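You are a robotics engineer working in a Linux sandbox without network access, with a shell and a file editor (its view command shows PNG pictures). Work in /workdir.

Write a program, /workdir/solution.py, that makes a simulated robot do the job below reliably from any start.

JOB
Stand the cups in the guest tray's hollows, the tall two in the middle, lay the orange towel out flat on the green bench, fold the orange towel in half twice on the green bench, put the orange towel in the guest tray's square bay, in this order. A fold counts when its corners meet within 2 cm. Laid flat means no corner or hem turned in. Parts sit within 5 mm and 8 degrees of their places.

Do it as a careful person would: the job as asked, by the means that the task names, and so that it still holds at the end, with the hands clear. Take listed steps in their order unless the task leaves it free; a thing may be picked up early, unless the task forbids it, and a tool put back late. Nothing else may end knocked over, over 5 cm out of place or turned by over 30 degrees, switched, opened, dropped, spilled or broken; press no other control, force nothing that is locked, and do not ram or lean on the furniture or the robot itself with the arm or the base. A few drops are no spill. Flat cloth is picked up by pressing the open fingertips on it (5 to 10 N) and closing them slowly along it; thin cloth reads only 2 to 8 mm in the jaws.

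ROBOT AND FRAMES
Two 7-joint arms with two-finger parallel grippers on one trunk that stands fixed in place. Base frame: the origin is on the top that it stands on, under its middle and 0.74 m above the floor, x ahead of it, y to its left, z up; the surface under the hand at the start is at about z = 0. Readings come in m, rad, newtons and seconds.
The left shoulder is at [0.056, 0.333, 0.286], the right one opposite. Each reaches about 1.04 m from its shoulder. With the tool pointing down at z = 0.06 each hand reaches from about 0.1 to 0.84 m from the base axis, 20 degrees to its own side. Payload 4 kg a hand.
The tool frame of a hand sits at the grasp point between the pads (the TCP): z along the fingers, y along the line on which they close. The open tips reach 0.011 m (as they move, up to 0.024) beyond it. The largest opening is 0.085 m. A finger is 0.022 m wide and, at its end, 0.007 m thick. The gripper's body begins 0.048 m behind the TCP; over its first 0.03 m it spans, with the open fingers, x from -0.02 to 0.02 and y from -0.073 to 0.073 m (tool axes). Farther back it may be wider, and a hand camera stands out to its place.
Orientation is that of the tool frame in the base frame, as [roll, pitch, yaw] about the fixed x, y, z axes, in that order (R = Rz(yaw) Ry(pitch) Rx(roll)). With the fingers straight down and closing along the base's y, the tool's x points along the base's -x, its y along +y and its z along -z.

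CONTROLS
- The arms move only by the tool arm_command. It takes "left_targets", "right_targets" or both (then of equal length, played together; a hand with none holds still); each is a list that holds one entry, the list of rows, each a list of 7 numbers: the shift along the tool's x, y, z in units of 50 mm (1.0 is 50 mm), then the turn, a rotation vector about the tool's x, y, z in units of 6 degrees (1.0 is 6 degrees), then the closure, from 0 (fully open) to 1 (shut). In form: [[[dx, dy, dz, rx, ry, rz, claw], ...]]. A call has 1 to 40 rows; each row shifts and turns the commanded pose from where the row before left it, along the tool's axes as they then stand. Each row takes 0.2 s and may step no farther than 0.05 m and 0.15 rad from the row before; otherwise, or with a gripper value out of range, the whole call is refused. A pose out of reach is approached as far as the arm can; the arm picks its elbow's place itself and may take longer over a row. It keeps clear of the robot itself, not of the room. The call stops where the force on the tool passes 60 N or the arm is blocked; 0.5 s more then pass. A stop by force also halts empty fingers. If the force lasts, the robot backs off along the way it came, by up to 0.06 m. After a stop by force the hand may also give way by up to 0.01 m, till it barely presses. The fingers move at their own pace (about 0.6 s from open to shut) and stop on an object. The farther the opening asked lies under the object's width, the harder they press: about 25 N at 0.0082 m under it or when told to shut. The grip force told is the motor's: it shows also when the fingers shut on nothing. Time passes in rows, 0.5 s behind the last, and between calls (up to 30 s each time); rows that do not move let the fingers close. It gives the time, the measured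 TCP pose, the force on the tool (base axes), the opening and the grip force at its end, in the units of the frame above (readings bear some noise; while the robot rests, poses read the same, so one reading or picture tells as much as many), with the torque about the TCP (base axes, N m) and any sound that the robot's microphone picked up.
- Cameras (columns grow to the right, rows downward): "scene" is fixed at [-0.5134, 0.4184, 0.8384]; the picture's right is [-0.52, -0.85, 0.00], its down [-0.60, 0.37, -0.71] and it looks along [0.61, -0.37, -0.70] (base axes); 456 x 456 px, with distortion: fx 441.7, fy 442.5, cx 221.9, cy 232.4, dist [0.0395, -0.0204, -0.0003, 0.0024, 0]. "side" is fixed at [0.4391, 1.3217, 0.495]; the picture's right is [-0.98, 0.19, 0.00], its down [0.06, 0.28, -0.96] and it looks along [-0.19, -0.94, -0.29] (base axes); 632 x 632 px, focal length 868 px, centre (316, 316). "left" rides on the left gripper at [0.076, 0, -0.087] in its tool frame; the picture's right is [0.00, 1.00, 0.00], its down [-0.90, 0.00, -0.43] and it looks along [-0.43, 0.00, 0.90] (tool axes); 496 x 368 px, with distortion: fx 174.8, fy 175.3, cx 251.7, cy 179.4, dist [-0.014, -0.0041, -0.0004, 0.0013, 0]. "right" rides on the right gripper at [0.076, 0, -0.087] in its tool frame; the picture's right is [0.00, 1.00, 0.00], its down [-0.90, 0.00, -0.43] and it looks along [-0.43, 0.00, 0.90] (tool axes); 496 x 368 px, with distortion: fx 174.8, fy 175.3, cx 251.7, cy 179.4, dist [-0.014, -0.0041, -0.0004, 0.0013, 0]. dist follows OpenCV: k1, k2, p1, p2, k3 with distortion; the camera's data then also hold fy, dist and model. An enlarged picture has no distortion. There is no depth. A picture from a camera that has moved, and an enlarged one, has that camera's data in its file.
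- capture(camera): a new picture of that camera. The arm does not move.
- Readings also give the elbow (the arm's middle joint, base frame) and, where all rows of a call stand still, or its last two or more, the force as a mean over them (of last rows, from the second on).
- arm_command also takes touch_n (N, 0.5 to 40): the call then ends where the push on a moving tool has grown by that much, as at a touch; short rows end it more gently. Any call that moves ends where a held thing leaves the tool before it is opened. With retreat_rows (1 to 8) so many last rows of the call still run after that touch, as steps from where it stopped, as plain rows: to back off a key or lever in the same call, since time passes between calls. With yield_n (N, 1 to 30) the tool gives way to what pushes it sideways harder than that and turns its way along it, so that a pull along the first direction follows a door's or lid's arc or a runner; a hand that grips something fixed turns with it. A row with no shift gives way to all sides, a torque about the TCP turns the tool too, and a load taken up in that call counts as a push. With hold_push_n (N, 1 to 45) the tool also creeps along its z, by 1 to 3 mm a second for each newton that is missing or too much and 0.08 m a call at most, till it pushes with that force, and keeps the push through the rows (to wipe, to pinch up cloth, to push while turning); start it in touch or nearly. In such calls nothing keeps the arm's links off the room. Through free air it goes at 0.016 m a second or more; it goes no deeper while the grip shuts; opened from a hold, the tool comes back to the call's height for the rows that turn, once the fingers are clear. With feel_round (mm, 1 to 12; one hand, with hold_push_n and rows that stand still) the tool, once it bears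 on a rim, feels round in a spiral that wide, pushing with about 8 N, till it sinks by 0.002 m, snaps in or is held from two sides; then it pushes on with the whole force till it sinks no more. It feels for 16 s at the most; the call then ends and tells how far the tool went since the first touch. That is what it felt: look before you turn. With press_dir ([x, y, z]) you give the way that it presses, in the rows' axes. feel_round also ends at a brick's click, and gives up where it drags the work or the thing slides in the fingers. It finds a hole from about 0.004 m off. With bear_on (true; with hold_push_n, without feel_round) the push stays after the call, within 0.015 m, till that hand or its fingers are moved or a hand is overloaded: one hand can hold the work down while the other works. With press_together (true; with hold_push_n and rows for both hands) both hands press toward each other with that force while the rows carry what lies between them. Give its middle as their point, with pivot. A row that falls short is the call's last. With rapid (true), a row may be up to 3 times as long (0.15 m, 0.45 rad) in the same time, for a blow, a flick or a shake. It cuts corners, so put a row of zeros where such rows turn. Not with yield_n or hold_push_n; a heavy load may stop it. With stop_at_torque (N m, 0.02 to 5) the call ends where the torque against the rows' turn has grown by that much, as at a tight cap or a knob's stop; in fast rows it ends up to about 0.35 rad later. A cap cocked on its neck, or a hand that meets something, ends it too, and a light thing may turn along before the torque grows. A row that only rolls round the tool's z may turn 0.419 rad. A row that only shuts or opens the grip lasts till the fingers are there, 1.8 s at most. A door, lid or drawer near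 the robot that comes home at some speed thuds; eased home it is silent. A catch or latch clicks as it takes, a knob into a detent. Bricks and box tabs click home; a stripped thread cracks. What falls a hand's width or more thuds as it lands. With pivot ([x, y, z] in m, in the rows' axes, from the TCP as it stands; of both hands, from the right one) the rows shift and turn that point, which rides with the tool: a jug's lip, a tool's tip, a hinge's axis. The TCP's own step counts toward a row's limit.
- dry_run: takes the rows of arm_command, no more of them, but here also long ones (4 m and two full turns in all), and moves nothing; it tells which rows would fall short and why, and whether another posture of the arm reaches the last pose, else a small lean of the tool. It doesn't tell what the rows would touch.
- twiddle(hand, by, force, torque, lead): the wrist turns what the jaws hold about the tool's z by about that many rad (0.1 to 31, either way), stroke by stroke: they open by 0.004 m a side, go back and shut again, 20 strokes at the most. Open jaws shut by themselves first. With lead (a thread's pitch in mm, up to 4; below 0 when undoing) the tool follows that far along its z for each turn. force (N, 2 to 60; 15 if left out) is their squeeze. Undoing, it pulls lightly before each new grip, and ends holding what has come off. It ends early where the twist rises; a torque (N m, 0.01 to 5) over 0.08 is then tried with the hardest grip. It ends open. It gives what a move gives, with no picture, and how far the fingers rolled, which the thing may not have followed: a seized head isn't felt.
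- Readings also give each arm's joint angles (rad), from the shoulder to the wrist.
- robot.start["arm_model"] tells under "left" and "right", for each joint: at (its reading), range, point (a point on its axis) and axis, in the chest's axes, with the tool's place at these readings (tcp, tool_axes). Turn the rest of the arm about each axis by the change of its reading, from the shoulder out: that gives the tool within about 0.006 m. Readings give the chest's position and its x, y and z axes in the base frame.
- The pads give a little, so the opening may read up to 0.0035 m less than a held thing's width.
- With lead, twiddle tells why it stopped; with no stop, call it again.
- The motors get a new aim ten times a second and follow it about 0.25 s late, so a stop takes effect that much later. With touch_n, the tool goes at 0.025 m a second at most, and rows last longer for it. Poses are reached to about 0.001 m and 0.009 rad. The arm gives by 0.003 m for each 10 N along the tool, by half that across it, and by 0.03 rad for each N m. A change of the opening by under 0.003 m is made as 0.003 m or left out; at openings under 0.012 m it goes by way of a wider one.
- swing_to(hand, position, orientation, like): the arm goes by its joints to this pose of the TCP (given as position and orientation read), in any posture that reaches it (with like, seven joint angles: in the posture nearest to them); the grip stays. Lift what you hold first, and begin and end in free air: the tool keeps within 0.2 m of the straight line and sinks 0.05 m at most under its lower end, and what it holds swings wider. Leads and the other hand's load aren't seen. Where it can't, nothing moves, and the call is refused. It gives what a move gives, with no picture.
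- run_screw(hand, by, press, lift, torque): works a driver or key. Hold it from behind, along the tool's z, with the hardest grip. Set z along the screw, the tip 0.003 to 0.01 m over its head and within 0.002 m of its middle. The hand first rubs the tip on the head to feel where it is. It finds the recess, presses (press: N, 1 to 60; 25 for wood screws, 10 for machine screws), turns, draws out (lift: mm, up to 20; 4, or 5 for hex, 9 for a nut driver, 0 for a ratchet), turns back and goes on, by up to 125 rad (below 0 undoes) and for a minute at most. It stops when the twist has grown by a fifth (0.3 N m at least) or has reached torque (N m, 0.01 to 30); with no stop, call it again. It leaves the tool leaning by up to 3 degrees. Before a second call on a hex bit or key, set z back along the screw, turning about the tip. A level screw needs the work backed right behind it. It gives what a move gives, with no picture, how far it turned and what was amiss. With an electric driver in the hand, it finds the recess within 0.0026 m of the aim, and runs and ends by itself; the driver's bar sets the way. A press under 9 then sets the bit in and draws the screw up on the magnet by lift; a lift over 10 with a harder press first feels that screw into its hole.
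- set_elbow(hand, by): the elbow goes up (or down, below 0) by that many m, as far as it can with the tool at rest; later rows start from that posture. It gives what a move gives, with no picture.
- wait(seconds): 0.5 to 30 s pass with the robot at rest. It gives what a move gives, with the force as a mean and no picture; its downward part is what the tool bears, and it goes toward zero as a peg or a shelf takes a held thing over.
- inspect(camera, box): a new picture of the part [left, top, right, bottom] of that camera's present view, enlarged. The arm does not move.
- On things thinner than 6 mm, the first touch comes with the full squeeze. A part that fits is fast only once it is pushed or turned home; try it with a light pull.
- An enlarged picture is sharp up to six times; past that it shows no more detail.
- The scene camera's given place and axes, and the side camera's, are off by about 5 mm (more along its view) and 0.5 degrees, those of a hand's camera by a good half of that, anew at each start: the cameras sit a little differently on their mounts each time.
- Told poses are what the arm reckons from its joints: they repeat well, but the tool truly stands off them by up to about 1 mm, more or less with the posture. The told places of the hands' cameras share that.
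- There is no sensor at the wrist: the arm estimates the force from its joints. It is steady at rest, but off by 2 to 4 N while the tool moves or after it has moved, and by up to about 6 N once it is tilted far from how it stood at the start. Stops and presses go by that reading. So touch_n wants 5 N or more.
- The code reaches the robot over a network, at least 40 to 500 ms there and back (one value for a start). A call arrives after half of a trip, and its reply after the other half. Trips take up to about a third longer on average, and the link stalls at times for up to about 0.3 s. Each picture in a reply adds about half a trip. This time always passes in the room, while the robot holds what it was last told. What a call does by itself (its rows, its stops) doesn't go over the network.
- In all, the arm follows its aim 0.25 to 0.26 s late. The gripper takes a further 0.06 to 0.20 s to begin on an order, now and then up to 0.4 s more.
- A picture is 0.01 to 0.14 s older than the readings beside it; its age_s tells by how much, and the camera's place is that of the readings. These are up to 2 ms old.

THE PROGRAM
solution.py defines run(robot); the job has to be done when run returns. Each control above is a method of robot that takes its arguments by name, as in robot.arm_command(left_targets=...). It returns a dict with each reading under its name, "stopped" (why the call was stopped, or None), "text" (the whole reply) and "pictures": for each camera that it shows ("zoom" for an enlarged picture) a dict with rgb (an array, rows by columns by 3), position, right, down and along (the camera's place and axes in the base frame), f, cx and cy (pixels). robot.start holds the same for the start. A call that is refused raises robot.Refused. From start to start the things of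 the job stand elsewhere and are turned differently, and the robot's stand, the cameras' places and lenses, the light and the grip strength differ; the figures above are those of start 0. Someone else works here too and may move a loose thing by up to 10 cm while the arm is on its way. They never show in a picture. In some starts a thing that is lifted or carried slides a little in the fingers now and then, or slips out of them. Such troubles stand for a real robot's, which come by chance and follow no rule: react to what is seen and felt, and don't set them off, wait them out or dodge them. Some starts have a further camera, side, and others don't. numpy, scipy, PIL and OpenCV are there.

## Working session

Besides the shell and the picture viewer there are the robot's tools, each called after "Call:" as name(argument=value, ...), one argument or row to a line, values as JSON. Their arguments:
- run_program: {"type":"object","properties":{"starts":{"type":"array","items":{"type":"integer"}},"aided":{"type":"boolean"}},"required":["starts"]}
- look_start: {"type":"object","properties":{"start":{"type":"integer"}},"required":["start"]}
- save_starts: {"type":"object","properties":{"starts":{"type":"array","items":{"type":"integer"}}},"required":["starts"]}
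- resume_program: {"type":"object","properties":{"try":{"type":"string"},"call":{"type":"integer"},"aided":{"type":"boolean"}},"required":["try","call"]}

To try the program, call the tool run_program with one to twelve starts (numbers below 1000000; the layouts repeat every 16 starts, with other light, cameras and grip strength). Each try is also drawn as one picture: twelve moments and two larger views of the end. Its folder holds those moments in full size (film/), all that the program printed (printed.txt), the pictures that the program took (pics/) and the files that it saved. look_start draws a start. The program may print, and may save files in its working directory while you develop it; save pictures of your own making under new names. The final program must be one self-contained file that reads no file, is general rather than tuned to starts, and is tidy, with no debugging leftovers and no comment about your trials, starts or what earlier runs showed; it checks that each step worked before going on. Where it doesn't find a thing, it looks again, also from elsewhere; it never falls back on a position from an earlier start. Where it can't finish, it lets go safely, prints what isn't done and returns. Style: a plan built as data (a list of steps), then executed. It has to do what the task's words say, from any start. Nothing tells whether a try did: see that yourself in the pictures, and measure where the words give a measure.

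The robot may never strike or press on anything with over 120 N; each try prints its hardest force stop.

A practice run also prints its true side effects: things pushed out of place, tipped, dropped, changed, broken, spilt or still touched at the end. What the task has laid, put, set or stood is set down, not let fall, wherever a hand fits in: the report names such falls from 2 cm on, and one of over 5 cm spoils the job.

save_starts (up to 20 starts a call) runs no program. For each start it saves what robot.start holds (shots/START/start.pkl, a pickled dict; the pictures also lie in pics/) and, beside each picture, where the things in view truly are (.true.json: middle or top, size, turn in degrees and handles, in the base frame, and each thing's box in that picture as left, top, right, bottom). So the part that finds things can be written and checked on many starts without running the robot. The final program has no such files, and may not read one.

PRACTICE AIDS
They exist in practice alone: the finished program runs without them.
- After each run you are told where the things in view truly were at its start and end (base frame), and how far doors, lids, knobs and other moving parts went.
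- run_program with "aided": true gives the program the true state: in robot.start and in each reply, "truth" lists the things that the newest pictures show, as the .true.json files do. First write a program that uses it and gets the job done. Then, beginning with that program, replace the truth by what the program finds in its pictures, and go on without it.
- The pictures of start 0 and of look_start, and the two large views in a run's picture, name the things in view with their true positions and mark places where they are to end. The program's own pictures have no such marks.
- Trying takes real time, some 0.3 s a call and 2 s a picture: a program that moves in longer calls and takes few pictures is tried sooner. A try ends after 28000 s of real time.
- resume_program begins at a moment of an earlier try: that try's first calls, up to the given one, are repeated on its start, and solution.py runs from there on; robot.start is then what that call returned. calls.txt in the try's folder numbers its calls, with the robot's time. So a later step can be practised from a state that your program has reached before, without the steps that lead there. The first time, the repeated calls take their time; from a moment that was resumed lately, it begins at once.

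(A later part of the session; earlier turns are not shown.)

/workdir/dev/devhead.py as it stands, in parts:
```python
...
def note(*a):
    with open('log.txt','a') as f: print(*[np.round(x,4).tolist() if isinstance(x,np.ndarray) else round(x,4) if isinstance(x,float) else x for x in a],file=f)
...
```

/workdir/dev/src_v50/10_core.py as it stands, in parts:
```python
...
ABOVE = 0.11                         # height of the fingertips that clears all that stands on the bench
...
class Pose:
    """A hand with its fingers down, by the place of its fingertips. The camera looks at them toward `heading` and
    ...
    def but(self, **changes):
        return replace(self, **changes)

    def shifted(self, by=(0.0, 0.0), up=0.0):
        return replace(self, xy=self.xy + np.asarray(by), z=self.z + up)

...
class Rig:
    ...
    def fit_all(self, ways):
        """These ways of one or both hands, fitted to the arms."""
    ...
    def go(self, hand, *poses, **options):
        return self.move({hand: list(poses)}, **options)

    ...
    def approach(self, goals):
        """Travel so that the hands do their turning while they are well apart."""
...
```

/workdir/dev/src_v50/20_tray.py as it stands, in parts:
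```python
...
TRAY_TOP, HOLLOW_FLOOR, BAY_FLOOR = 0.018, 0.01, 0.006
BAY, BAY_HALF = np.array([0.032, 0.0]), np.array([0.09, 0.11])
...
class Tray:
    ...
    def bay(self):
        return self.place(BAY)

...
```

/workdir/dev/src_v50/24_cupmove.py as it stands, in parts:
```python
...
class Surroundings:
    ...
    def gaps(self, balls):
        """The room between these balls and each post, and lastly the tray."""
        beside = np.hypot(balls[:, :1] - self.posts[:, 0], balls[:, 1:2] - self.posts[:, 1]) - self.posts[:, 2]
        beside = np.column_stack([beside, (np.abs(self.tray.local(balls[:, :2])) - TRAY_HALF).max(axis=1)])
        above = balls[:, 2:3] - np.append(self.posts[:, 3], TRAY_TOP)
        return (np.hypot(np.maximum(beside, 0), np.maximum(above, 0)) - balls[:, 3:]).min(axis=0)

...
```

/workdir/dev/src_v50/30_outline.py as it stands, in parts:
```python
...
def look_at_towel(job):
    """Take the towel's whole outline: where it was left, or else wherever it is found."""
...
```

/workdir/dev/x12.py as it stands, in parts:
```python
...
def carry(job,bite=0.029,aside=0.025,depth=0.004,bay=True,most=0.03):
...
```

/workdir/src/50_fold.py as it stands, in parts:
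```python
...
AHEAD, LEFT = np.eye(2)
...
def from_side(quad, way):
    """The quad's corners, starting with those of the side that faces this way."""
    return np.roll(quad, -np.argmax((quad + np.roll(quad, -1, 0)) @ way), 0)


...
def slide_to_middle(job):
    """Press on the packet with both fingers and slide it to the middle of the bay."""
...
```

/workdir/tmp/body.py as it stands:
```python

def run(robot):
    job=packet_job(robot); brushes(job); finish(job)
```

```bash
cd /workdir; cat dev/x11.py dev/x12.py dev/devhead.py dev/devtail.py dev/mk3.sh dev/v.sh dev/trk.py; cat runs/054*/log.txt | tail -30
```

```text
def find_corner(job):
    job.open_corner=job.towel.quad[np.argmin(np.linalg.norm(job.towel.quad-job.open_corner,axis=1))]
def cview(job,tag):
    find_corner(job); z=job.tray.floor(job.towel.centre); Ps=corner_views(job,z); COUNT[0]+=1
    d=dict(views=[dict(P.data) for P in Ps],truth=true_towel(job.rig),quad=job.towel.quad,line=job.towel.line,corner=job.open_corner,z=z,centre=job.towel.centre,mount=job.rig.mount)
    pickle.dump(d,open(f'c{COUNT[0]:02d}_{tag}.pkl','wb')); gaps(job.rig,'viewed')
def full(robot):
    job=Job(robot); recover(job.rig)
    if not carry_out(job,PLAN[0],False): return
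    if not carry_out(job,replace(PLAN[1],tries=7),False) and job.towel.area<0.07: return
    for _ in range(2):
        if job.folds==0: fold_once(job); look_at_towel(job)
    for _ in range(3):
        if job.folds==1: fold_again(job); look_at_towel(job)
    if job.folds<2: return
    cview(job,'fold2'); comb(job); gaps(job.rig,'combed'); look_at_towel(job); find_corner(job)
    haul(job,LEFT,job.towel.centre+0.07*LEFT); look_at_towel(job); find_corner(job)
    for _ in range(3):
        if not job.tray.covers(job.towel.centre,0): haul(job,max(TRAY_SIDES @ job.tray.axes, key=lambda side: side @ LEFT),job.tray.bay); look_at_towel(job); find_corner(job)
    slide_to_middle(job); look_at_towel(job); cview(job,'bay'); things(job.rig,'end')

def packet_job(robot,folds=2):
    job=quick_job(robot); job.folds=folds
    t=true_towel(job.rig); job.towel_left=(np.array(t['centre'][:2]),0.14 if folds==2 else 0.18)
    C=np.array(t['own_corners']); job.laid=Laid(job.work,-np.sign(C[:,0].mean()-t['centre'][0]),False)
    look_at_towel(job); job.open_corner=C[:,:2].mean(0); return job
def carry(job,bite=0.029,aside=0.025,depth=0.004,bay=True,most=0.03):
    rig=job.rig; note('VAR carry',bite,aside,depth)
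    way = max(TRAY_SIDES @ job.tray.axes, key=lambda side: side @ LEFT)
    a, b, c, d = from_side(job.towel.quad, way)
    aside*=job.laid.onward
    sweep = Sweep((a + b) / 2+aside*unit(b-a), leftward(unit(b - a)), bite, 2 * LAYER)
    lifted = Pose(sweep.pin + 0.02 * way, 0.015, sweep.start.heading, 0.0)
    end = Pose(job.tray.bay + way * (dist(a + b, c + d) / 4 - bite + 0.012)+aside*leftward(way) if bay else sweep.pin+0.09*way, 0.01+BAY_FLOOR*bay,
               lifted.heading + wrap(bearing(-way) - bearing(sweep.inward)), 0.0)
    rim = (end.xy - job.tray.centre) @ way + TRAY_HALF[1] if bay else 0.02
    apart = end.shifted(way * 0.012).but(opening=0.04)
    off = [end.blend(apart, 0.5), apart, apart, apart, apart.shifted(up=0.02), apart.shifted(up=0.08)]
    poses = rig.fit_all({"left": [sweep.start, lifted] + [end.shifted(-way * run).but(z=z) for run, z in (
        (rim + 0.04, 0.04), (max(rim - 0.03,0.04), 0.04), (0.03, 0.028), (0, end.z))]+off})["left"]
    if not sweep.take(rig, "left", poses[0], 2.7 * LAYER, depth, most): return
    job.towel_left = (job.tray.bay if bay else job.towel.centre+0.09*way), 0.14
    rig.go("left", *poses[1:], step=0.015); gaps(rig, 'free')
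def brush(job,z,floor,opening=0.06,aside=0.0,outside=0.02,tag='brushed'):
    rig=job.rig; t=true_towel(rig); note('VAR brush',z,opening,aside,outside)
    c=np.array(t['centre'][:2])+[-job.laid.onward*aside,0]
    a,b=c+[0,0.072+outside],c-[0,0.085]
    ps=rig.fit_all({'left':[Pose(p,h,np.pi/2,opening) for p,h in ((a,ABOVE),(a,floor+z+0.02),(a,floor+z),(b,floor+z),(b,floor+z+0.08))]})['left']
    rig.approach({'left':ps[0]}); rig.go('left',*ps[1:],step=0.015); gaps(rig,tag)
def finish(job):
    look_at_towel(job); things(job.rig,'end')
def brushes(job):
    carry(job,bay=False)
    brush(job,0.016,0.0); brush(job,0.012,0.0); brush(job,0.009,0.0); brush(job,0.007,0.0,outside=-0.015)

# ---- dev only
import os, time, pickle
def note(*a):
    with open('log.txt','a') as f: print(*[np.round(x,4).tolist() if isinstance(x,np.ndarray) else round(x,4) if isinstance(x,float) else x for x in a],file=f)
def note_reply(rig,control,r):
    if control in('capture','inspect'): return
    ex={k:v for k,v in r.items() if not k.startswith(('left_','right_','chest','left joints','right joints','stopped in')) and k not in('text','t','pictures','truth','stopped')}
    note('  t',r.get('t'),control[:3],*[f"| {h[0]} {np.round(r[h+'_position'],4).tolist()} F{r[h+'_force']} w{r[h+'_width']} g{r[h+'_gripper_force']} ez{r[h+'_elbow'][2]:.2f} q{np.round(r[h+'_joint angles'],1).tolist()}".replace(', ',',') for h in HANDS],str(r['stopped'] or '')[:90],str(ex or '')[:300])
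def true_towel(rig):
    t=[t for t in rig.state.get('truth',[]) if t['name']=='orange towel']; return t[0] if t else None
def show(rig,tag=''):
    t=true_towel(rig)
    if t: note('TOWEL',tag,t['own_corners'],t['lies_open'],t['top_z'])
COUNT=[0]
def save_view(tag,view,marks=(),rig=None,lines=()):
    COUNT[0]+=1
    im=np.ascontiguousarray(np.clip(view.rgb*view.seen[...,None],0,255).astype(np.uint8)[...,::-1])
    px=lambda p:tuple(int(round(v)) for v in ((np.asarray(p[:2])-view.origin)/view.cell)[::-1])
    for p in marks: cv2.circle(im,px(p),4,(255,255,255),1)
    for a,b in lines: cv2.line(im,px(a),px(b),(255,255,0),1)
    t=rig and true_towel(rig)
    if t:
        for p in t['own_corners']: cv2.circle(im,px(p),2,(255,0,0),-1)
    cv2.imwrite(f'v{COUNT[0]:02d}_{tag}.png',im)
    d=dict(view.picture.data); d['truth']=t; d['used']=(view.picture.position,view.picture.axes); d['origin']=view.origin; d['shape']=view.seen.shape
    pickle.dump(d,open(f'v{COUNT[0]:02d}_{tag}.pkl','wb'))
def keep(rig,tag,P):
    COUNT[0]+=1; d=dict(P.data); d['truth']=rig.state.get('truth'); d['pose']=rig.pose['left'].__dict__.copy(); d['mount']=rig.mount; pickle.dump(d,open(f'k{COUNT[0]:02d}_{tag}.pkl','wb'))
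def things(rig,tag):
    note('CUPS',tag,[(t['name'][0],t['centre'],t['tilt']) for t in rig.state.get('truth',[]) if 'cup' in t['name'] or t['name']=='guest tray'])
def gaps(rig,tag,way=np.array([0,1.])):
    t=true_towel(rig)
    if t: C=np.array(t['own_corners']); note('GAPS',tag,'along',np.round(1000*C[:,:2]@way).astype(int),'across',np.round(1000*C[:,:2]@leftward(way)).astype(int),t['lies_open'],t['top_z'],'z',np.round(1000*C[:,2]).astype(int))
def seen_towel(job):
    o,rig=job.towel,job.rig; tag=['s','fold1','fold2'][job.folds] if not job.tray.covers(o.centre,0) else 'bay'; t=true_towel(rig)
    show(rig,tag); save_view(tag,o.view,o.line[o.tips()],rig)
    if tag=='s': note('AREA',o.area,o.sides,o.bluntness,t and t['lies_open'])
    else: gaps(rig,{'fold1':'1','fold2':'2'}.get(tag,tag)); note('SIZE',np.round(1000*np.linalg.norm(o.quad-np.roll(o.quad,1,0),axis=1)).astype(int),np.round(1000*o.lacks).astype(int))
    if tag=='bay': note('BAY',np.round(1000*(o.quad.mean(0)-job.tray.bay)).astype(int),t and np.round(1000*(np.array(t['centre'][:2])-job.tray.bay)).astype(int),round(np.degrees(wrap(bearing(o.quad[0]-o.quad[1]+o.quad[3]-o.quad[2]),np.pi/2))))
def seen_plan(job,edge,ways):
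    G=together(ways,0); o=job.towel; note('EDGE',edge.clean,min(job.rig.gap(*q) for q in zip(ways['left'],ways['right'])),G); save_view('plan',o.view,[p.xy for p in G.values()],job.rig,[[o.line[i] for i in edge.ends.values()]])
try: KK=int(os.getcwd().split('start')[-1])
except Exception: KK=0
def side_snap(rig,tag,hand='left'):
    if 'snap' in globals() and tag!='stroked':
        p=rig.pose[hand]; snap(rig,tag,at_height(p.xy,min(p.z,0.09) if tag!='free' else 0.01),0.06,hand)
_run=run
def run(robot):
    try: _run(robot)
    except Exception:
        import traceback; note(traceback.format_exc()); print('failed')
#!/bin/bash
cd /workdir; dev/mk.sh src/[2-6]*.py "$@" dev/devtail.py; python3 -m pyflakes solution.py 2>/dev/null
#!/bin/bash
# v.sh LIB "python body of run(robot)"
cd /workdir; { echo; echo "def run(robot):"; echo "$2" | sed 's/^/    /'; } > tmp/body.py; dev/mk3.sh dev/xlib.py $1 tmp/body.py >/dev/null
"""trk.py RUNPREFIX [starts]: corner offsets (x,y,z mm) by corner id relative to the lowest corner after fold 2"""
import sys,re,ast,numpy as np,glob
ds=[d for r in sys.argv[1].split(',') for d in sorted(glob.glob(f'/workdir/runs/{r}*'),key=lambda d:int(d.split('start')[1])) if len(sys.argv)<3 or d.split('start')[1] in sys.argv[2:]]
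for d in ds:
    o=None; print(d.split('/')[-1]); ends=None
    for l in open(d+'/log.txt'):
        m=re.match(r'GAPS (\S+) along (\[.*?\]) across (\[.*?\]) (\S+) (\S+) z (\[.*?\])',l)
        if (l.startswith(('HELD','VAR','BAY','TROUBLE','SIZE')) and (o is not None or ends is not None)) or 'Error' in l: print('   ',l.strip())
        if not m: continue
        C=np.array([-np.array(ast.literal_eval(m[3])),ast.literal_eval(m[2]),ast.literal_eval(m[6])]).T
        if m[1]=='1':
            s=np.argsort(C[:,1]); lo,hi=[p[np.argsort(C[p,2],kind='stable')] for p in (s[:2],s[2:])]; ends=(lo,hi); o=None
            print('  fold1   ',*[(C[p[1]]-C[p[0]]).tolist() for p in ends])
        if m[1]=='2' and o is None:
            if ends is None: o=np.argsort(C[:,2],kind='stable')
            else: b,t=sorted(ends,key=lambda p:C[p,2].mean()); o=[b[0],b[1],t[1],t[0]]
        if o is not None:
            D=C[:,None]-C; print(f'  {m[1]:8s}',C[o[0]].tolist(),*[(C[i]-C[o[0]]).tolist() for i in o[1:]],'top',m[5],f'gap {np.linalg.norm(D,axis=-1).max():.0f}/{np.linalg.norm(D[...,:2],axis=-1).max():.0f}')
VAR brush 0.016 0.06 0.0 0.02
  t 170.9 arm | l [0.4279,0.016,0.129] F[-0.1,-0.2,1.4] w0.0605 g0.0 ez0.63 q[0.8,0.6,0.2,1.6,-0.1,0.9,1.0] | r [0.3796,-0.4795,0.2317] F[0.3,-0.3,-0.4] w0.0848 g0.0 ez0.70 q[-0.3,0.2,0.2,1.9,-0.0,1.0,2.1]  
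  t 176.4 arm | l [0.4285,-0.1615,0.1147] F[-1.1,0.6,-1.3] w0.0605 g0.0 ez0.55 q[1.0,0.9,0.2,1.1,-0.1,1.2,0.7] | r [0.3796,-0.4795,0.2317] F[0.3,-0.3,-0.3] w0.0848 g0.1 ez0.70 q[-0.3,0.2,0.2,1.9,-0.0,1.0,2.1]  
GAPS brushed along [-136, -147, -149, -138] across [-493, -494, -498, -494] 0.26 0.022 z [8, 1, 3, 6]
VAR brush 0.012 0.06 0.0 0.02
  t 178.4 arm | l [0.4273,0.0101,0.1295] F[-0.8,-0.9,0.6] w0.0605 g0.1 ez0.63 q[0.8,0.6,0.2,1.6,-0.1,0.9,1.0] | r [0.3797,-0.4793,0.2317] F[0.4,-0.2,-0.1] w0.0848 g0.1 ez0.70 q[-0.3,0.2,0.2,1.9,-0.0,1.0,2.1]  
  t 184.2 arm | l [0.428,-0.1677,0.1106] F[-0.7,0.5,1.2] w0.0605 g0.0 ez0.54 q[1.0,0.9,0.2,1.1,-0.2,1.2,0.7] | r [0.3797,-0.4793,0.2316] F[0.3,-0.3,-0.2] w0.0848 g0.1 ez0.70 q[-0.3,0.2,0.2,1.9,-0.0,1.0,2.1]  
GAPS brushed along [-277, -287, -289, -278] across [-489, -490, -494, -490] 0.25 0.024 z [8, 1, 3, 6]
VAR brush 0.009 0.06 0.0 0.02
  t 186.1 arm | l [0.4262,-0.128,0.129] F[-0.8,-2.3,0.7] w0.0605 g0.0 ez0.57 q[1.0,0.8,0.2,1.2,-0.2,1.1,0.8] | r [0.3797,-0.4792,0.2317] F[0.3,-0.3,-0.2] w0.0848 g0.1 ez0.70 q[-0.3,0.2,0.2,1.9,-0.0,1.0,2.1]  
  t 191.9 arm | l [0.4263,-0.3018,0.1075] F[-2.2,0.4,0.0] w0.0605 g0.0 ez0.47 q[1.0,1.1,0.1,0.6,-0.2,1.3,0.6] | r [0.3797,-0.4793,0.2316] F[0.4,-0.2,-0.1] w0.0848 g0.1 ez0.70 q[-0.3,0.2,0.2,1.9,-0.0,1.0,2.1]  
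GAPS brushed along [-418, -429, -430, -420] across [-488, -489, -493, -489] 0.26 0.024 z [8, 1, 3, 6]
VAR brush 0.007 0.06 0.0 -0.015
Traceback (most recent call last):
  File "solution.py", line 1743, in run
    try: _run(robot)
         ~~~~^^^^^^^
  File "solution.py", line 1740, in run
    job=packet_job(robot); brushes(job); finish(job)
                           ~~~~~~~^^^^^
  File "solution.py", line 1737, in brushes
    brush(job,0.016,0.0); brush(job,0.012,0.0); brush(job,0.009,0.0); brush(job,0.007,0.0,outside=-0.015)
                                                                      ~~~~~^^^^^^^^^^^^^^^^^^^^^^^^^^^^^^
  File "solution.py", line 1731, in brush
    ps=rig.fit_all({'left':[Pose(p,h,np.pi/2,opening) for p,h in ((a,ABOVE),(a,floor+z+0.02),(a,floor+z),(b,floor+z),(b,floor+z+0.08))]})['left']
       ~~~~~~~~~~~^^^^^^^^^^^^^^^^^^^^^^^^^^^^^^^^^^^^^^^^^^^^^^^^^^^^^^^^^^^^^^^^^^^^^^^^^^^^^^^^^^^^^^^^^^^^^^^^^^^^^^^^^^^^^^^^^^^^^^^
  File "solution.py", line 252, in fit_all
    raise Trouble("the hands do not get there")
<run_path>.Trouble: the hands do not get there
```

```bash
cd /workdir; ls runs | cut -d_ -f1 | uniq -c | tail -22; python3 dev/trk.py 049 | head -120; sed -n '/def carry_to_bay/,/^def [a-z_]*(job)/p' dev/src_v50/50_fold.py
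```

```text
      1 033
      1 034
      1 035
      1 036
      1 037
     12 038
      1 039
     12 040
     12 041
     12 042
      1 043
      1 044
      1 045
      1 046
      1 047
      1 048
     12 049
      1 050
      1 051
      1 052
     12 053
      1 054
049_start33
049_start34
  fold1    [5, -1, 5] [1, -4, 9]
    SIZE [279, 140, 282, 138] [2, 4, 6, 1]
    VAR 0.0 0.028
    HELD [0.0029]
  2        [483, -212, 1] [6, -2, 2] [0, -5, 2] [-2, 4, 16] top 0.033 gap 17/10
    SIZE [139, 135, 142, 143] [1, 4, 6, 4]
  viewed   [483, -212, 1] [6, -2, 2] [0, -5, 2] [-2, 4, 16] top 0.033 gap 17/10
  combed   [482, -214, 1] [6, -1, 2] [0, -5, 2] [-1, 4, 14] top 0.031 gap 15/9
  2        [482, -214, 1] [6, -1, 2] [0, -5, 2] [-1, 4, 14] top 0.031 gap 15/9
    SIZE [140, 136, 142, 143] [1, 4, 6, 5]
    VAR 0.033
    HELD [0.0036]
  pinched  [489, -215, 1] [5, -2, 2] [0, -5, 2] [0, 5, 14] top 0.026 gap 16/10
  bay      [522, 164, 7] [7, 5, 2] [0, 5, 4] [2, 17, 12] top 0.029 gap 21/17
    SIZE [139, 142, 147, 142] [3, 8, 5, 3]
    BAY [-2, -6] [0, -5] 7
  viewed   [522, 164, 7] [7, 5, 2] [0, 5, 4] [2, 17, 12] top 0.029 gap 21/17
  combed   [521, 165, 7] [7, 4, 2] [0, 4, 4] [2, 16, 11] top 0.029 gap 20/16
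049_start35
  fold1    [4, -1, 2] [1, -6, 3]
    SIZE [134, 277, 139, 280] [0, 1, 5, 6]
    VAR 0.8 0.028
    HELD [0.0029]
  2        [483, -215, 1] [3, -1, 1] [6, 7, 4] [5, 5, 14] top 0.023 gap 16/9
    SIZE [139, 139, 140, 134] [3, 2, 5, 2]
  viewed   [483, -215, 1] [3, -1, 1] [6, 7, 4] [5, 5, 14] top 0.023 gap 16/9
  combed   [483, -215, 1] [3, -1, 1] [6, 7, 4] [5, 4, 12] top 0.023 gap 14/9
  2        [483, -215, 1] [3, -1, 1] [6, 7, 4] [5, 4, 12] top 0.023 gap 14/9
    SIZE [140, 138, 141, 135] [2, 2, 4, 3]
    VAR 0.04
    HELD [0.0112]
  pinched  [481, -221, 1] [4, -1, 2] [7, 6, 3] [7, 4, 11] top 0.025 gap 14/9
  2        [482, -219, 1] [3, -2, 1] [7, 6, 4] [8, 6, 11] top 0.02 gap 15/10
    SIZE [140, 142, 135, 138] [1, 7, 1, 4]
    VAR 0.04
    HELD [0.0108]
  pinched  [480, -224, 1] [3, -1, 1] [7, 6, 4] [13, 11, 12] top 0.026 gap 21/17
  2        [481, -225, 1] [3, -1, 1] [8, 8, 4] [16, 15, 13] top 0.02 gap 25/22
    SIZE [140, 154, 135, 134] [1, 16, 1, 4]
    VAR 0.04
    HELD [0.0056]
  pinched  [479, -230, 1] [3, -2, 1] [9, 7, 4] [17, 15, 13] top 0.031 gap 26/23
  bay      [535, 172, 7] [2, 1, 1] [6, 15, 4] [6, 23, 19] top 0.031 gap 30/24
    SIZE [133, 140, 156, 135] [3, 2, 16, 2]
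    BAY [10, -2] [12, 0] 12
  viewed   [535, 172, 7] [2, 1, 1] [6, 15, 4] [6, 23, 19] top 0.031 gap 30/24
  combed   [553, 163, 7] [1, 2, 1] [1, 19, 2] [12, 17, 18] top 0.027 gap 28/21
049_start36
  fold1    [21, 37, 1] [-6, -3, 14]
    SIZE [276, 137, 275, 138] [10, 1, 1, 5]
    VAR 0.0 0.014
    HELD [0.0031]
  2        [390, -271, 1] [11, 39, 1] [-2, -19, 0] [-1, 3, 11] top 0.028 gap 59/59
    SIZE [138, 147, 137, 146] [5, 5, 12, 4]
  viewed   [390, -271, 1] [11, 39, 1] [-2, -19, 0] [-1, 3, 11] top 0.028 gap 59/59
  combed   [374, -314, 1] [5, 41, 1] [0, -21, 0] [-16, -4, 2] top 0.021 gap 62/62
  2        [374, -314, 1] [5, 41, 1] [0, -21, 0] [-16, -4, 2] top 0.021 gap 62/62
    SIZE [133, 146, 152, 148] [1, 17, 18, 2]
    VAR 0.025
    HELD [0.0074]
  pinched  [383, -320, 1] [2, 41, 2] [1, -20, 0] [-16, -5, 8] top 0.025 gap 61/61
  bay      [377, 179, 7] [25, 30, 2] [-12, -20, 0] [-14, 6, 10] top 0.029 gap 62/62
    SIZE [151, 151, 148, 136] [11, 16, 3, 1]
    BAY [-11, -9] [-10, -3] -10
  viewed   [377, 179, 7] [25, 30, 2] [-12, -20, 0] [-14, 6, 10] top 0.029 gap 62/62
  combed   [365, 174, 7] [26, 29, 2] [-13, -19, 0] [-19, -3, 18] top 0.028 gap 62/62
049_start37
  fold1    [-10, 4, 0] [-9, 3, 1]
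    SIZE [138, 275, 138, 271] [4, 7, 1, 1]
    VAR 0.8 0.014
    HELD [0.0027]
  2        [392, -275, 3] [-10, 1, 1] [-3, -4, 19] [1, 12, 24] top 0.027 gap 28/16
    SIZE [138, 124, 137, 137] [3, 1, 3, 2]
  viewed   [392, -275, 3] [-10, 1, 1] [-3, -4, 19] [1, 12, 24] top 0.027 gap 28/16
  combed   [378, -294, 2] [-10, 0, 2] [-6, -8, 16] [-8, 1, 23] top 0.025 gap 24/10
  2        [378, -294, 2] [-10, 0, 2] [-6, -8, 16] [-8, 1, 23] top 0.025 gap 24/10
    SIZE [138, 134, 135, 136] [3, 1, 3, 2]
    VAR 0.033
    HELD [0.0036]
  pinched  [375, -303, 2] [-10, 1, 2] [-7, -8, 16] [-13, 9, 19] top 0.028 gap 25/18
  bay      [388, 161, 9] [-9, 3, 1] [-10, 2, 16] [-7, 22, 22] top 0.031 gap 32/23
    SIZE [131, 139, 139, 138] [2, 7, 2, 2]
    BAY [-1, -6] [-2, -6] -5
  viewed   [388, 161, 9] [-9, 3, 1] [-10, 2, 16] [-7, 22, 22] top 0.031 gap 32/23
  combed   [374, 151, 8] [-10, 3, 1] [-12, 0, 11] [-22, 18, 23] top 0.031 gap 37/28
049_start39
  fold1    [-2, 8, 15] [6, -3, 1]
    SIZE [278, 128, 276, 139] [1, 3, 6, 2]
    VAR 0.8 0.028
    HELD [0.0032]
  2        [463, -267, 1] [5, 6, 7] [4, 1, 27] [9, 13, 33] top 0.034 gap 37/16
    SIZE [140, 144, 131, 137] [8, 2, 1, 2]
  viewed   [463, -267, 1] [5, 6, 7] [4, 1, 27] [9, 13, 33] top 0.034 gap 37/16
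  combed   [462, -269, 1] [5, 2, 1] [5, -1, 16] [12, 5, 16] top 0.023 gap 21/13
  2        [462, -269, 1] [5, 2, 1] [5, -1, 16] [12, 5, 16] top 0.023 gap 21/13
    SIZE [138, 143, 137, 137] [7, 3, 1, 2]
    VAR 0.025
    HELD [0.004]
  pinched  [455, -275, 1] [5, 2, 1] [6, 0, 19] [17, 10, 14] top 0.034 gap 24/20
  bay      [516, 162, 7] [4, 7, 3] [5, 11, 18] [9, 23, 14] top 0.031 gap 28/25
    SIZE [132, 136, 149, 141] [0, 4, 12, 3]
    BAY [4, -1] [1, 2] 4
  viewed   [516, 162, 7] [4, 7, 3] [5, 11, 18] [9, 23, 14] top 0.031 gap 28/25
  combed   [517, 162, 7] [4, 7, 2] [5, 10, 18] [9, 23, 14] top 0.031 gap 28/25
049_start41
  fold1    [2, -6, 5] [-13, 9, 0]
    SIZE [135, 273, 135, 282] [10, 2, 6, 12]
    VAR 0.8 0.014
    HELD [0.0027]
  2        [464, -124, 1] [3, -7, 3] [-14, -26, 0] [5, -2, 5] top 0.031 gap 31/31
    SIZE [142, 136, 132, 137] [10, 19, 2, 3]
  viewed   [464, -124, 1] [3, -7, 3] [-14, -26, 0] [5, -2, 5] top 0.031 gap 31/31
  combed   [463, -125, 1] [3, -7, 3] [-14, -27, 2] [6, -3, 5] top 0.03 gap 31/31
  2        [463, -125, 1] [3, -7, 3] [-14, -27, 2] [6, -3, 5] top 0.03 gap 31/31
    SIZE [142, 137, 134, 137] [8, 19, 2, 3]
    VAR 0.04
    HELD [0.0055]
  pinched  [461, -133, 1] [2, -7, 3] [-16, -23, 2] [6, 3, 4] top 0.036 gap 34/34
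def carry_to_bay(job):
    """Take the packet by its fold and draw it over the tray's rim into the bay."""
    rig, bite = job.rig, 0.029
    shift = (0.025, 0.033, 0.04)[KK % 3]
    note('VAR', shift)  # DEV
    way = max(TRAY_SIDES @ job.tray.axes, key=lambda side: side @ LEFT)
    a, b, c, d = from_side(job.towel.quad, way)
    aside = job.laid.onward * shift
    sweep = Sweep((a + b) / 2 + aside * unit(b - a), leftward(unit(b - a)), bite, 2 * LAYER)
    lifted = Pose(sweep.pin + 0.02 * way, 0.015, sweep.start.heading, 0.0)
    end = Pose(job.tray.bay + way * (dist(a + b, c + d) / 4 - bite + 0.009) + 0.8 * aside * leftward(way), 0.016,
               lifted.heading + wrap(bearing(-way) - bearing(sweep.inward)), 0.0)
    rim = (end.xy - job.tray.centre) @ way + TRAY_HALF[1]
    apart = end.shifted(way * 0.012).but(opening=0.04)
    off = [end.blend(apart, 0.5), apart, apart, apart, apart.shifted(up=0.02), apart.shifted(up=0.08)]
    poses = rig.fit_all({"left": [sweep.start, lifted] + [end.shifted(-way * run).but(z=z) for run, z in (
        (rim + 0.04, 0.04), (rim - 0.03, 0.04), (0.04, 0.028), (0, end.z))] + off})["left"]
    if not sweep.take(rig, "left", poses[0], 2.7 * LAYER, 0.004, 0.008):
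        return
    job.towel_left, job.open_corner = (job.tray.bay, 0.14), job.open_corner - job.towel.centre + job.tray.bay
    rig.go("left", *poses[1:], step=0.015)


def corner_views(job, floor):
    """Enlarged pictures of the packet's open corner, from aslant and outside."""
    rig, corner = job.rig, job.open_corner
    inward, pictures = bearing(job.towel.centre - corner), []
    for turn, back in ((0.0, -0.04), (-0.5, 0.07), (0.0, 0.07), (0.5, 0.07)):
        pose = Pose(corner - back * toward(inward + turn), 0.07, inward + turn)
        fits = [fit for fit in rig.fits("left", [pose]) if np.cos(fit[1][0].heading - inward) > 0]
        if fits:
            pose = min(fits, key=lambda fit: fit[0])[1][0]
            rig.go("left", pose) if pictures else rig.approach({"left": pose})
            pictures.append(rig.close_up(square(corner + 0.015 * toward(inward), 0.04, floor + 0.008)))
    return pictures


def has_size(towel, length, width, over):
    """Whether the outline is a rectangle of this size, none of whose sides is more than `over` too long."""
    excess = np.sort(np.linalg.norm(towel.quad - np.roll(towel.quad, 1, 0), axis=1)) - [width, width, length, length]
    return excess.min() > -0.016 and excess.max() < over


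def folded_once(job):Exception ignored on flushing sys.stdout:
BrokenPipeError: [Errno 32] Broken pipe
```

```bash
cd /workdir; python3 dev/trk.py 041 | head -130; cat dev/xlib.py
```

```text
041_start0
  fold1    [-6, 5, 0] [6, 0, 0]
    SIZE [139, 274, 137, 274] [5, 6, 2, 0]
    VAR 0.042
    HELD [0.0039]
  2        [377, -217, 1] [-5, 4, 0] [5, 17, 21] [-5, -4, 8] top 0.036 gap 27/23
    SIZE [138, 139, 138, 136] [5, 2, 1, 4]
    VAR 0.05
    HELD [0.009]
  pinched  [376, -220, 1] [-6, 4, 0] [4, 18, 21] [-6, -4, 8] top 0.035 gap 28/24
  lifted   [403, -48, 1] [-7, 3, 0] [6, 31, 18] [-5, 3, 8] top 0.067 gap 36/32
  laid     [404, 133, 7] [-5, 6, 0] [8, 36, 18] [-1, 5, 8] top 0.037 gap 41/37
  bay      [405, 135, 7] [-6, 7, 0] [3, 59, 16] [-2, 6, 7] top 0.041 gap 61/59
    SIZE [138, 170, 141, 145] [18, 6, 3, 8]
    BAY [9, -5] [1, -5] 10
041_start1
  fold1    [6, -3, 6] [0, -5, 7]
    SIZE [138, 279, 138, 279] [1, 1, 1, 10]
    VAR 0.05
    HELD [0.0033]
  2        [487, -257, 1] [6, -2, 6] [-20, 2, 9] [-19, 19, 23] top 0.035 gap 37/33
    SIZE [136, 145, 137, 139] [6, 2, 0, 5]
    VAR 0.05
    HELD [0.0104]
  pinched  [488, -261, 1] [6, -2, 6] [-20, 0, 9] [-19, 18, 23] top 0.032 gap 36/32
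  lifted   [516, -22, 1] [6, -2, 5] [-20, 0, 8] [-17, 15, 19] top 0.068 gap 32/29
  laid     [514, 164, 7] [7, 0, 6] [-19, 4, 10] [-16, 23, 23] top 0.039 gap 37/33
  bay      [514, 164, 7] [7, 0, 6] [-20, 7, 9] [-17, 38, 27] top 0.042 gap 50/45
    SIZE [141, 145, 138, 150] [6, 3, 1, 6]
    BAY [1, 5] [1, 8] 2
041_start3
  fold1    [5, -1, 3] [0, -3, 3]
    SIZE [277, 136, 278, 134] [1, 3, 8, 2]
    VAR 0.05
    HELD [0.0032]
  2        [482, -213, 1] [5, 0, 2] [-5, -11, 0] [-18, -11, 5] top 0.032 gap 26/25
    SIZE [135, 136, 137, 135] [0, 11, 3, 4]
    VAR 0.036
    HELD [0.0032]
  pinched  [484, -216, 1] [5, 0, 1] [-5, -11, 1] [-17, -7, 8] top 0.041 gap 24/23
  lifted   [529, -26, 1] [4, 0, 1] [-4, -6, 4] [-18, 0, 10] top 0.064 gap 24/22
  laid     [532, 170, 7] [4, 2, 1] [-4, -1, 4] [-18, 5, 11] top 0.049 gap 24/22
  bay      [532, 170, 7] [4, 1, 1] [-4, -1, 4] [-17, 8, 12] top 0.043 gap 25/22
    SIZE [137, 144, 139, 137] [8, 2, 3, 4]
    BAY [9, 3] [11, 2] 6
041_start4
  fold1    [6, 0, 1] [-2, -4, 12]
    SIZE [138, 275, 135, 276] [1, 1, 4, 5]
    VAR 0.042
    HELD [0.0048]
  2        [482, -218, 1] [6, 0, 1] [6, 0, 3] [1, 2, 12] top 0.018 gap 12/6
    SIZE [140, 139, 134, 139] [6, 2, 5, 1]
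    VAR 0.05
    HELD [0.0103]
  pinched  [478, -224, 1] [6, -1, 1] [6, -1, 2] [1, 0, 10] top 0.027 gap 10/6
  lifted   [511, -30, 1] [6, -1, 1] [6, -1, 3] [8, 9, 8] top 0.069 gap 14/12
  laid     [513, 155, 7] [4, -1, 1] [5, 4, 4] [10, 16, 9] top 0.038 gap 21/19
  bay      [513, 156, 7] [4, -1, 1] [5, 4, 4] [10, 16, 9] top 0.022 gap 21/19
    SIZE [139, 148, 139, 137] [3, 7, 2, 2]
    BAY [-1, -4] [3, -3] -3
041_start5
  fold1    [6, 3, 1] [-1, -3, 14]
    SIZE [134, 275, 136, 275] [2, 1, 6, 5]
    VAR 0.05
    HELD [0.0032]
  2        [481, -218, 1] [6, 2, 0] [0, 0, 2] [1, 9, 14] top 0.021 gap 17/9
    SIZE [139, 133, 135, 140] [1, 2, 6, 3]
    VAR 0.05
    HELD [0.0097]
  pinched  [485, -223, 1] [6, 3, 0] [1, 1, 1] [1, 10, 13] top 0.03 gap 16/10
  lifted   [526, -21, 1] [5, 4, 0] [2, 1, 1] [3, 18, 6] top 0.073 gap 19/18
  laid     [527, 166, 7] [5, 6, 0] [0, 4, 2] [3, 25, 10] top 0.043 gap 27/25
  bay      [527, 166, 7] [5, 5, 0] [-4, 14, 4] [6, 52, 6] top 0.034 gap 53/52
    SIZE [146, 148, 134, 156] [1, 3, 5, 9]
    BAY [5, 0] [3, 4] 7
041_start6
  fold1    [11, 0, 6] [-8, -7, 2]
    SIZE [136, 272, 134, 270] [4, 2, 0, 2]
    VAR 0.042
    HELD [0.0036]
  2        [358, -222, 1] [8, -1, 4] [10, -2, 5] [14, 6, 12] top 0.024 gap 19/15
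    SIZE [139, 138, 139, 134] [2, 4, 3, 3]
    VAR 0.036
    HELD [0.01]
  pinched  [358, -228, 1] [8, 0, 4] [10, -2, 5] [10, 8, 10] top 0.026 gap 16/13
  lifted   [336, -38, 1] [9, -1, 4] [10, -2, 5] [10, 9, 11] top 0.053 gap 17/13
  laid     [336, 157, 7] [8, 0, 4] [9, -1, 5] [7, 12, 11] top 0.036 gap 18/14
  bay      [336, 158, 7] [8, 0, 4] [11, 5, 5] [7, 34, 15] top 0.037 gap 38/35
    SIZE [149, 136, 143, 136] [1, 1, 1, 2]
    BAY [-2, 4] [2, 3] -1
041_start7
  fold1    [5, 0, 3] [-4, -4, 2]
    SIZE [135, 276, 139, 278] [2, 1, 4, 2]
    VAR 0.05
    HELD [0.004]
  2        [485, -202, 1] [4, 0, 2] [5, -26, 2] [3, -16, 4] top 0.018 gap 27/26
    SIZE [139, 150, 142, 151] [3, 10, 5, 3]
    VAR 0.036
    HELD [0.0036]
  pinched  [485, -201, 1] [5, -1, 2] [5, -29, 2] [3, -18, 4] top 0.033 gap 29/29
  lifted   [517, -8, 1] [4, 0, 2] [5, -27, 2] [3, -17, 4] top 0.063 gap 28/27
  laid     [516, 185, 7] [3, 10, 2] [3, -18, 1] [4, -7, 3] top 0.045 gap 28/28
  bay      [516, 188, 7] [3, 10, 1] [2, -17, 3] [18, 19, 3] top 0.029 gap 39/39
    SIZE [144, 161, 157, 136] [18, 21, 3, 2]
    BAY [9, 14] [5, 22] 0
041_start8
  fold1    [4, -4, 1] [-2, -7, 3]
    SIZE [138, 270, 134, 280] [1, 1, 5, 7]
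    VAR 0.042
    HELD [0.0035]
  2        [483, -211, 2] [4, -4, 1] [3, -4, 5] [4, -3, 11] top 0.02 gap 12/6
    SIZE [138, 137, 138, 133] [2, 3, 2, 3]
    VAR 0.05
    HELD [0.0039]
  pinched  [473, -224, 2] [3, -4, 1] [2, -3, 5] [4, 0, 10] top 0.032 gap 11/5
  lifted   [515, -21, 1] [3, -4, 1] [3, 0, 4] [4, 4, 9] top 0.077 gap 11/8
  laid     [512, 159, 8] [2, 0, 2] [1, 6, 6] [4, 12, 10] top 0.044 gap 16/13
  bay      [512, 160, 9] [1, 0, 2] [-2, 14, 10] [14, 43, 4] top 0.028 gap 45/45
    SIZE [146, 141, 151, 136] [3, 6, 4, 4]
    BAY [2, 6] [4, 10] -5
041_start9
  fold1    [-3, -2, 5] [0, -4, 10]
    SIZE [275, 135, 275, 137] [1, 6, 8, 3]
    VAR 0.05
    HELD [0.0036]
  2        [462, -165, 1] [-2, -2, 3] [-5, 1, 18] [-2, 20, 27] top 0.028 gap 34/22
    SIZE [139, 138, 134, 138] [5, 1, 3, 3]
    VAR 0.05
    HELD [0.0033]
  pinched  [463, -165, 1] [-1, -2, 4] [-6, 0, 18] [-2, 19, 27] top 0.029 gap 33/21

# ---- experiment helpers
def snap(rig,tag,look,half,cam='right'):
    position,axes=rig.measured(cam); lens=rig.lens
    pts=look+half*np.array(list(product((-1,1),(-1,1),(-0.5,0.5))))
    seen=(pts-position-axes@CAMERA_PLACE)@axes@CAMERA_AXES
    px=[lens['cx'],lens['cy']]+lens['f']*seen[:,:2]/np.maximum(seen[:,2:],0.02)
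    size=np.array(lens['rgb'].shape[1::-1]); low=np.clip(px.min(0),0,size-40); high=np.clip(px.max(0),low+40,size)
    d=rig.call('inspect',camera=cam,box=[int(v) for v in (*low,*high)])['pictures']['zoom']
    COUNT[0]+=1; im=np.ascontiguousarray(np.asarray(d['rgb'])[...,::-1]); cv2.putText(im,f'{tag} w{1000*rig.width(cam):.1f}',(5,25),0,0.9,(255,0,0),2); cv2.imwrite(f'p{COUNT[0]:02d}_{tag}.png',im)
def quick_job(robot,tray=(0.42,0.23)):
    job=Job(robot); job.tray=Tray(np.array(tray),0.0)
    for t in robot.start.get('truth',[]):
        if t['name']=='guest tray': job.tray=Tray(np.array(t['centre'][:2]),0.0)
    job.rig.lens=job.rig.picture().data
    return job
```

```bash
cd /workdir; cat >> dev/x12.py <<'EOF'
def rim_push(job,z=0.013,opening=0.07,stops=((0.146,0),(0.139,0),(0.131,0.004),(0.123,0.008))):
    rig=job.rig; note('VAR rim_push',z,opening,stops)
    a,b,c,d=from_side(job.towel.quad,LEFT); x=(a+b)[0]/2; rim=job.tray.bay[1]-BAY_HALF[1]
    y0=max(a[1],b[1])+0.011+0.008
    P=lambda y,h: Pose(np.array([x,y]),h,np.pi/2,opening)
    ps=rig.fit_all({'left':[P(y0,ABOVE),P(y0,0.04),P(y0,BAY_FLOOR+z)]+[P(rim+r+0.011,BAY_FLOOR+z+up) for r,up in stops]})['left']
    rig.approach({'left':ps[0]}); rig.go('left',*ps[1:3],step=0.015); gaps(rig,'down')
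    for p in ps[3:]:
        rig.go('left',p,step=0.008); gaps(rig,'pushed')
    rig.go('left',ps[-1].shifted(up=0.02),ps[-1].but(z=ABOVE),step=0.015); gaps(rig,'free')
    job.towel_left=job.tray.bay,0.16
def pushes(job):
    carry(job); look_at_towel(job); rim_push(job); look_at_towel(job); slide_to_middle(job); gaps(job.rig,'slid')
EOF
dev/v.sh dev/x12.py "job=packet_job(robot); pushes(job); finish(job)"
```

```text
(no output)
```

Call:
resume_program(
  try="041_start10",
  call=53,
  aided=true,
)

```text
start 10: the program ran to its end; ended at 206 s after 25 calls; force stops 0; side effects: none; picture: runs/055_start10/film.png
truly, at the start (base frame, m): low tasting cup middle [0.24, 0.305, 0.014], turned 94.0 degrees; tall aroma cup middle [0.233, 0.245, 0.025], turned -179.0 degrees; tall aroma cup middle [0.215, 0.121, 0.025], turned -152.0 degrees; low tasting cup middle [0.048, 0.151, 0.014], turned 37.0 degrees; orange towel middle [0.375, -0.149, 0.015], its own corners [[0.401, -0.065, 0.002], [0.353, -0.127, 0.001], [0.272, -0.215, 0.001], [0.48, -0.139, 0.002]], 24% lying open; green bench top [0.345, -0.195, 0.0], turned -90.0 degrees; guest tray's square bay top [0.452, 0.23, 0.006], turned -90.0 degrees; guest tray middle [0.42, 0.23, 0.009], turned -90.0 degrees
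truly, at the end (base frame, m): low tasting cup middle [0.24, 0.305, 0.014], turned 94.0 degrees; tall aroma cup middle [0.233, 0.245, 0.025], turned -179.0 degrees; tall aroma cup middle [0.215, 0.121, 0.025], turned -152.0 degrees; low tasting cup middle [0.048, 0.151, 0.014], turned 37.0 degrees; orange towel middle [0.455, 0.231, 0.01], its own corners [[0.517, 0.175, 0.014], [0.518, 0.161, 0.007], [0.521, 0.16, 0.009], [0.519, 0.173, 0.012]], 27% lying open; green bench top [0.345, -0.195, 0.0], turned -90.0 degrees; guest tray's square bay top [0.452, 0.23, 0.006], turned -90.0 degrees; folded teal t-shirt middle [0.33, -0.61, 0.031], turned -89.0 degrees; folded teal t-shirt middle [0.34, -0.606, 0.01], turned -91.0 degrees; guest tray middle [0.42, 0.23, 0.009], turned -90.0 degrees; teal t-shirt middle [0.629, -0.624, 0.032], its own corners (two of the hem, then the upper outer ends) [[0.611, -0.685, 0.007], [0.605, -0.625, 0.006], [0.609, -0.542, 0.006], [0.662, -0.693, 0.006]], the middle of its top edge [0.649, -0.57, 0.011], 22% lying open; bamboo basket middle [0.62, -0.63, 0.03], turned -90.0 degrees
```

```bash
cd /workdir; python3 dev/trk.py 055
```

```text
055_start10
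  2        [483, -219, 1] [5, -2, 3] [-2, 6, 7] [-2, 9, 9] top 0.018 gap 14/13
    SIZE [140, 141, 138, 139] [7, 2, 3, 3]
    VAR carry 0.029 0.025 0.004
    HELD [0.004]
  pinched  [478, -225, 1] [4, -3, 2] [-1, 5, 6] [-1, 9, 8] top 0.024 gap 14/13
  free     [530, 158, 7] [4, 1, 3] [0, 16, 6] [0, 22, 7] top 0.025 gap 23/22
  bay      [530, 158, 7] [4, 1, 3] [0, 16, 6] [0, 22, 7] top 0.025 gap 23/22
    SIZE [137, 146, 141, 140] [1, 4, 2, 2]
    BAY [8, -5] [10, -4] 3
    VAR rim_push 0.013 0.07 ((0.146, 0), (0.139, 0), (0.131, 0.004), (0.123, 0.008))
  down     [530, 158, 7] [4, 1, 3] [0, 16, 6] [0, 22, 7] top 0.025 gap 23/22
  pushed   [529, 157, 7] [4, 1, 1] [1, 14, 4] [0, 16, 6] top 0.03 gap 17/16
  pushed   [529, 156, 7] [4, 0, 1] [0, 13, 4] [-1, 15, 6] top 0.029 gap 17/16
  pushed   [528, 153, 7] [4, 0, 1] [1, 13, 4] [-2, 11, 5] top 0.03 gap 14/13
  pushed   [528, 153, 7] [4, 0, 1] [1, 13, 4] [-2, 11, 5] top 0.033 gap 14/13
  free     [528, 153, 7] [4, 0, 2] [1, 13, 5] [-1, 14, 7] top 0.028 gap 16/15
  bay      [528, 153, 7] [4, 0, 2] [1, 13, 5] [-1, 14, 7] top 0.028 gap 16/15
    SIZE [139, 139, 141, 137] [4, 4, 2, 3]
    BAY [7, -12] [9, -10] 2
  slid     [518, 161, 7] [3, -1, 2] [1, 12, 5] [-1, 14, 7] top 0.027 gap 16/16
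  bay      [518, 161, 7] [3, -1, 2] [1, 12, 5] [-1, 14, 7] top 0.027 gap 16/16
    SIZE [139, 141, 138, 138] [5, 2, 2, 3]
    BAY [0, -1] [3, 1] 1
```

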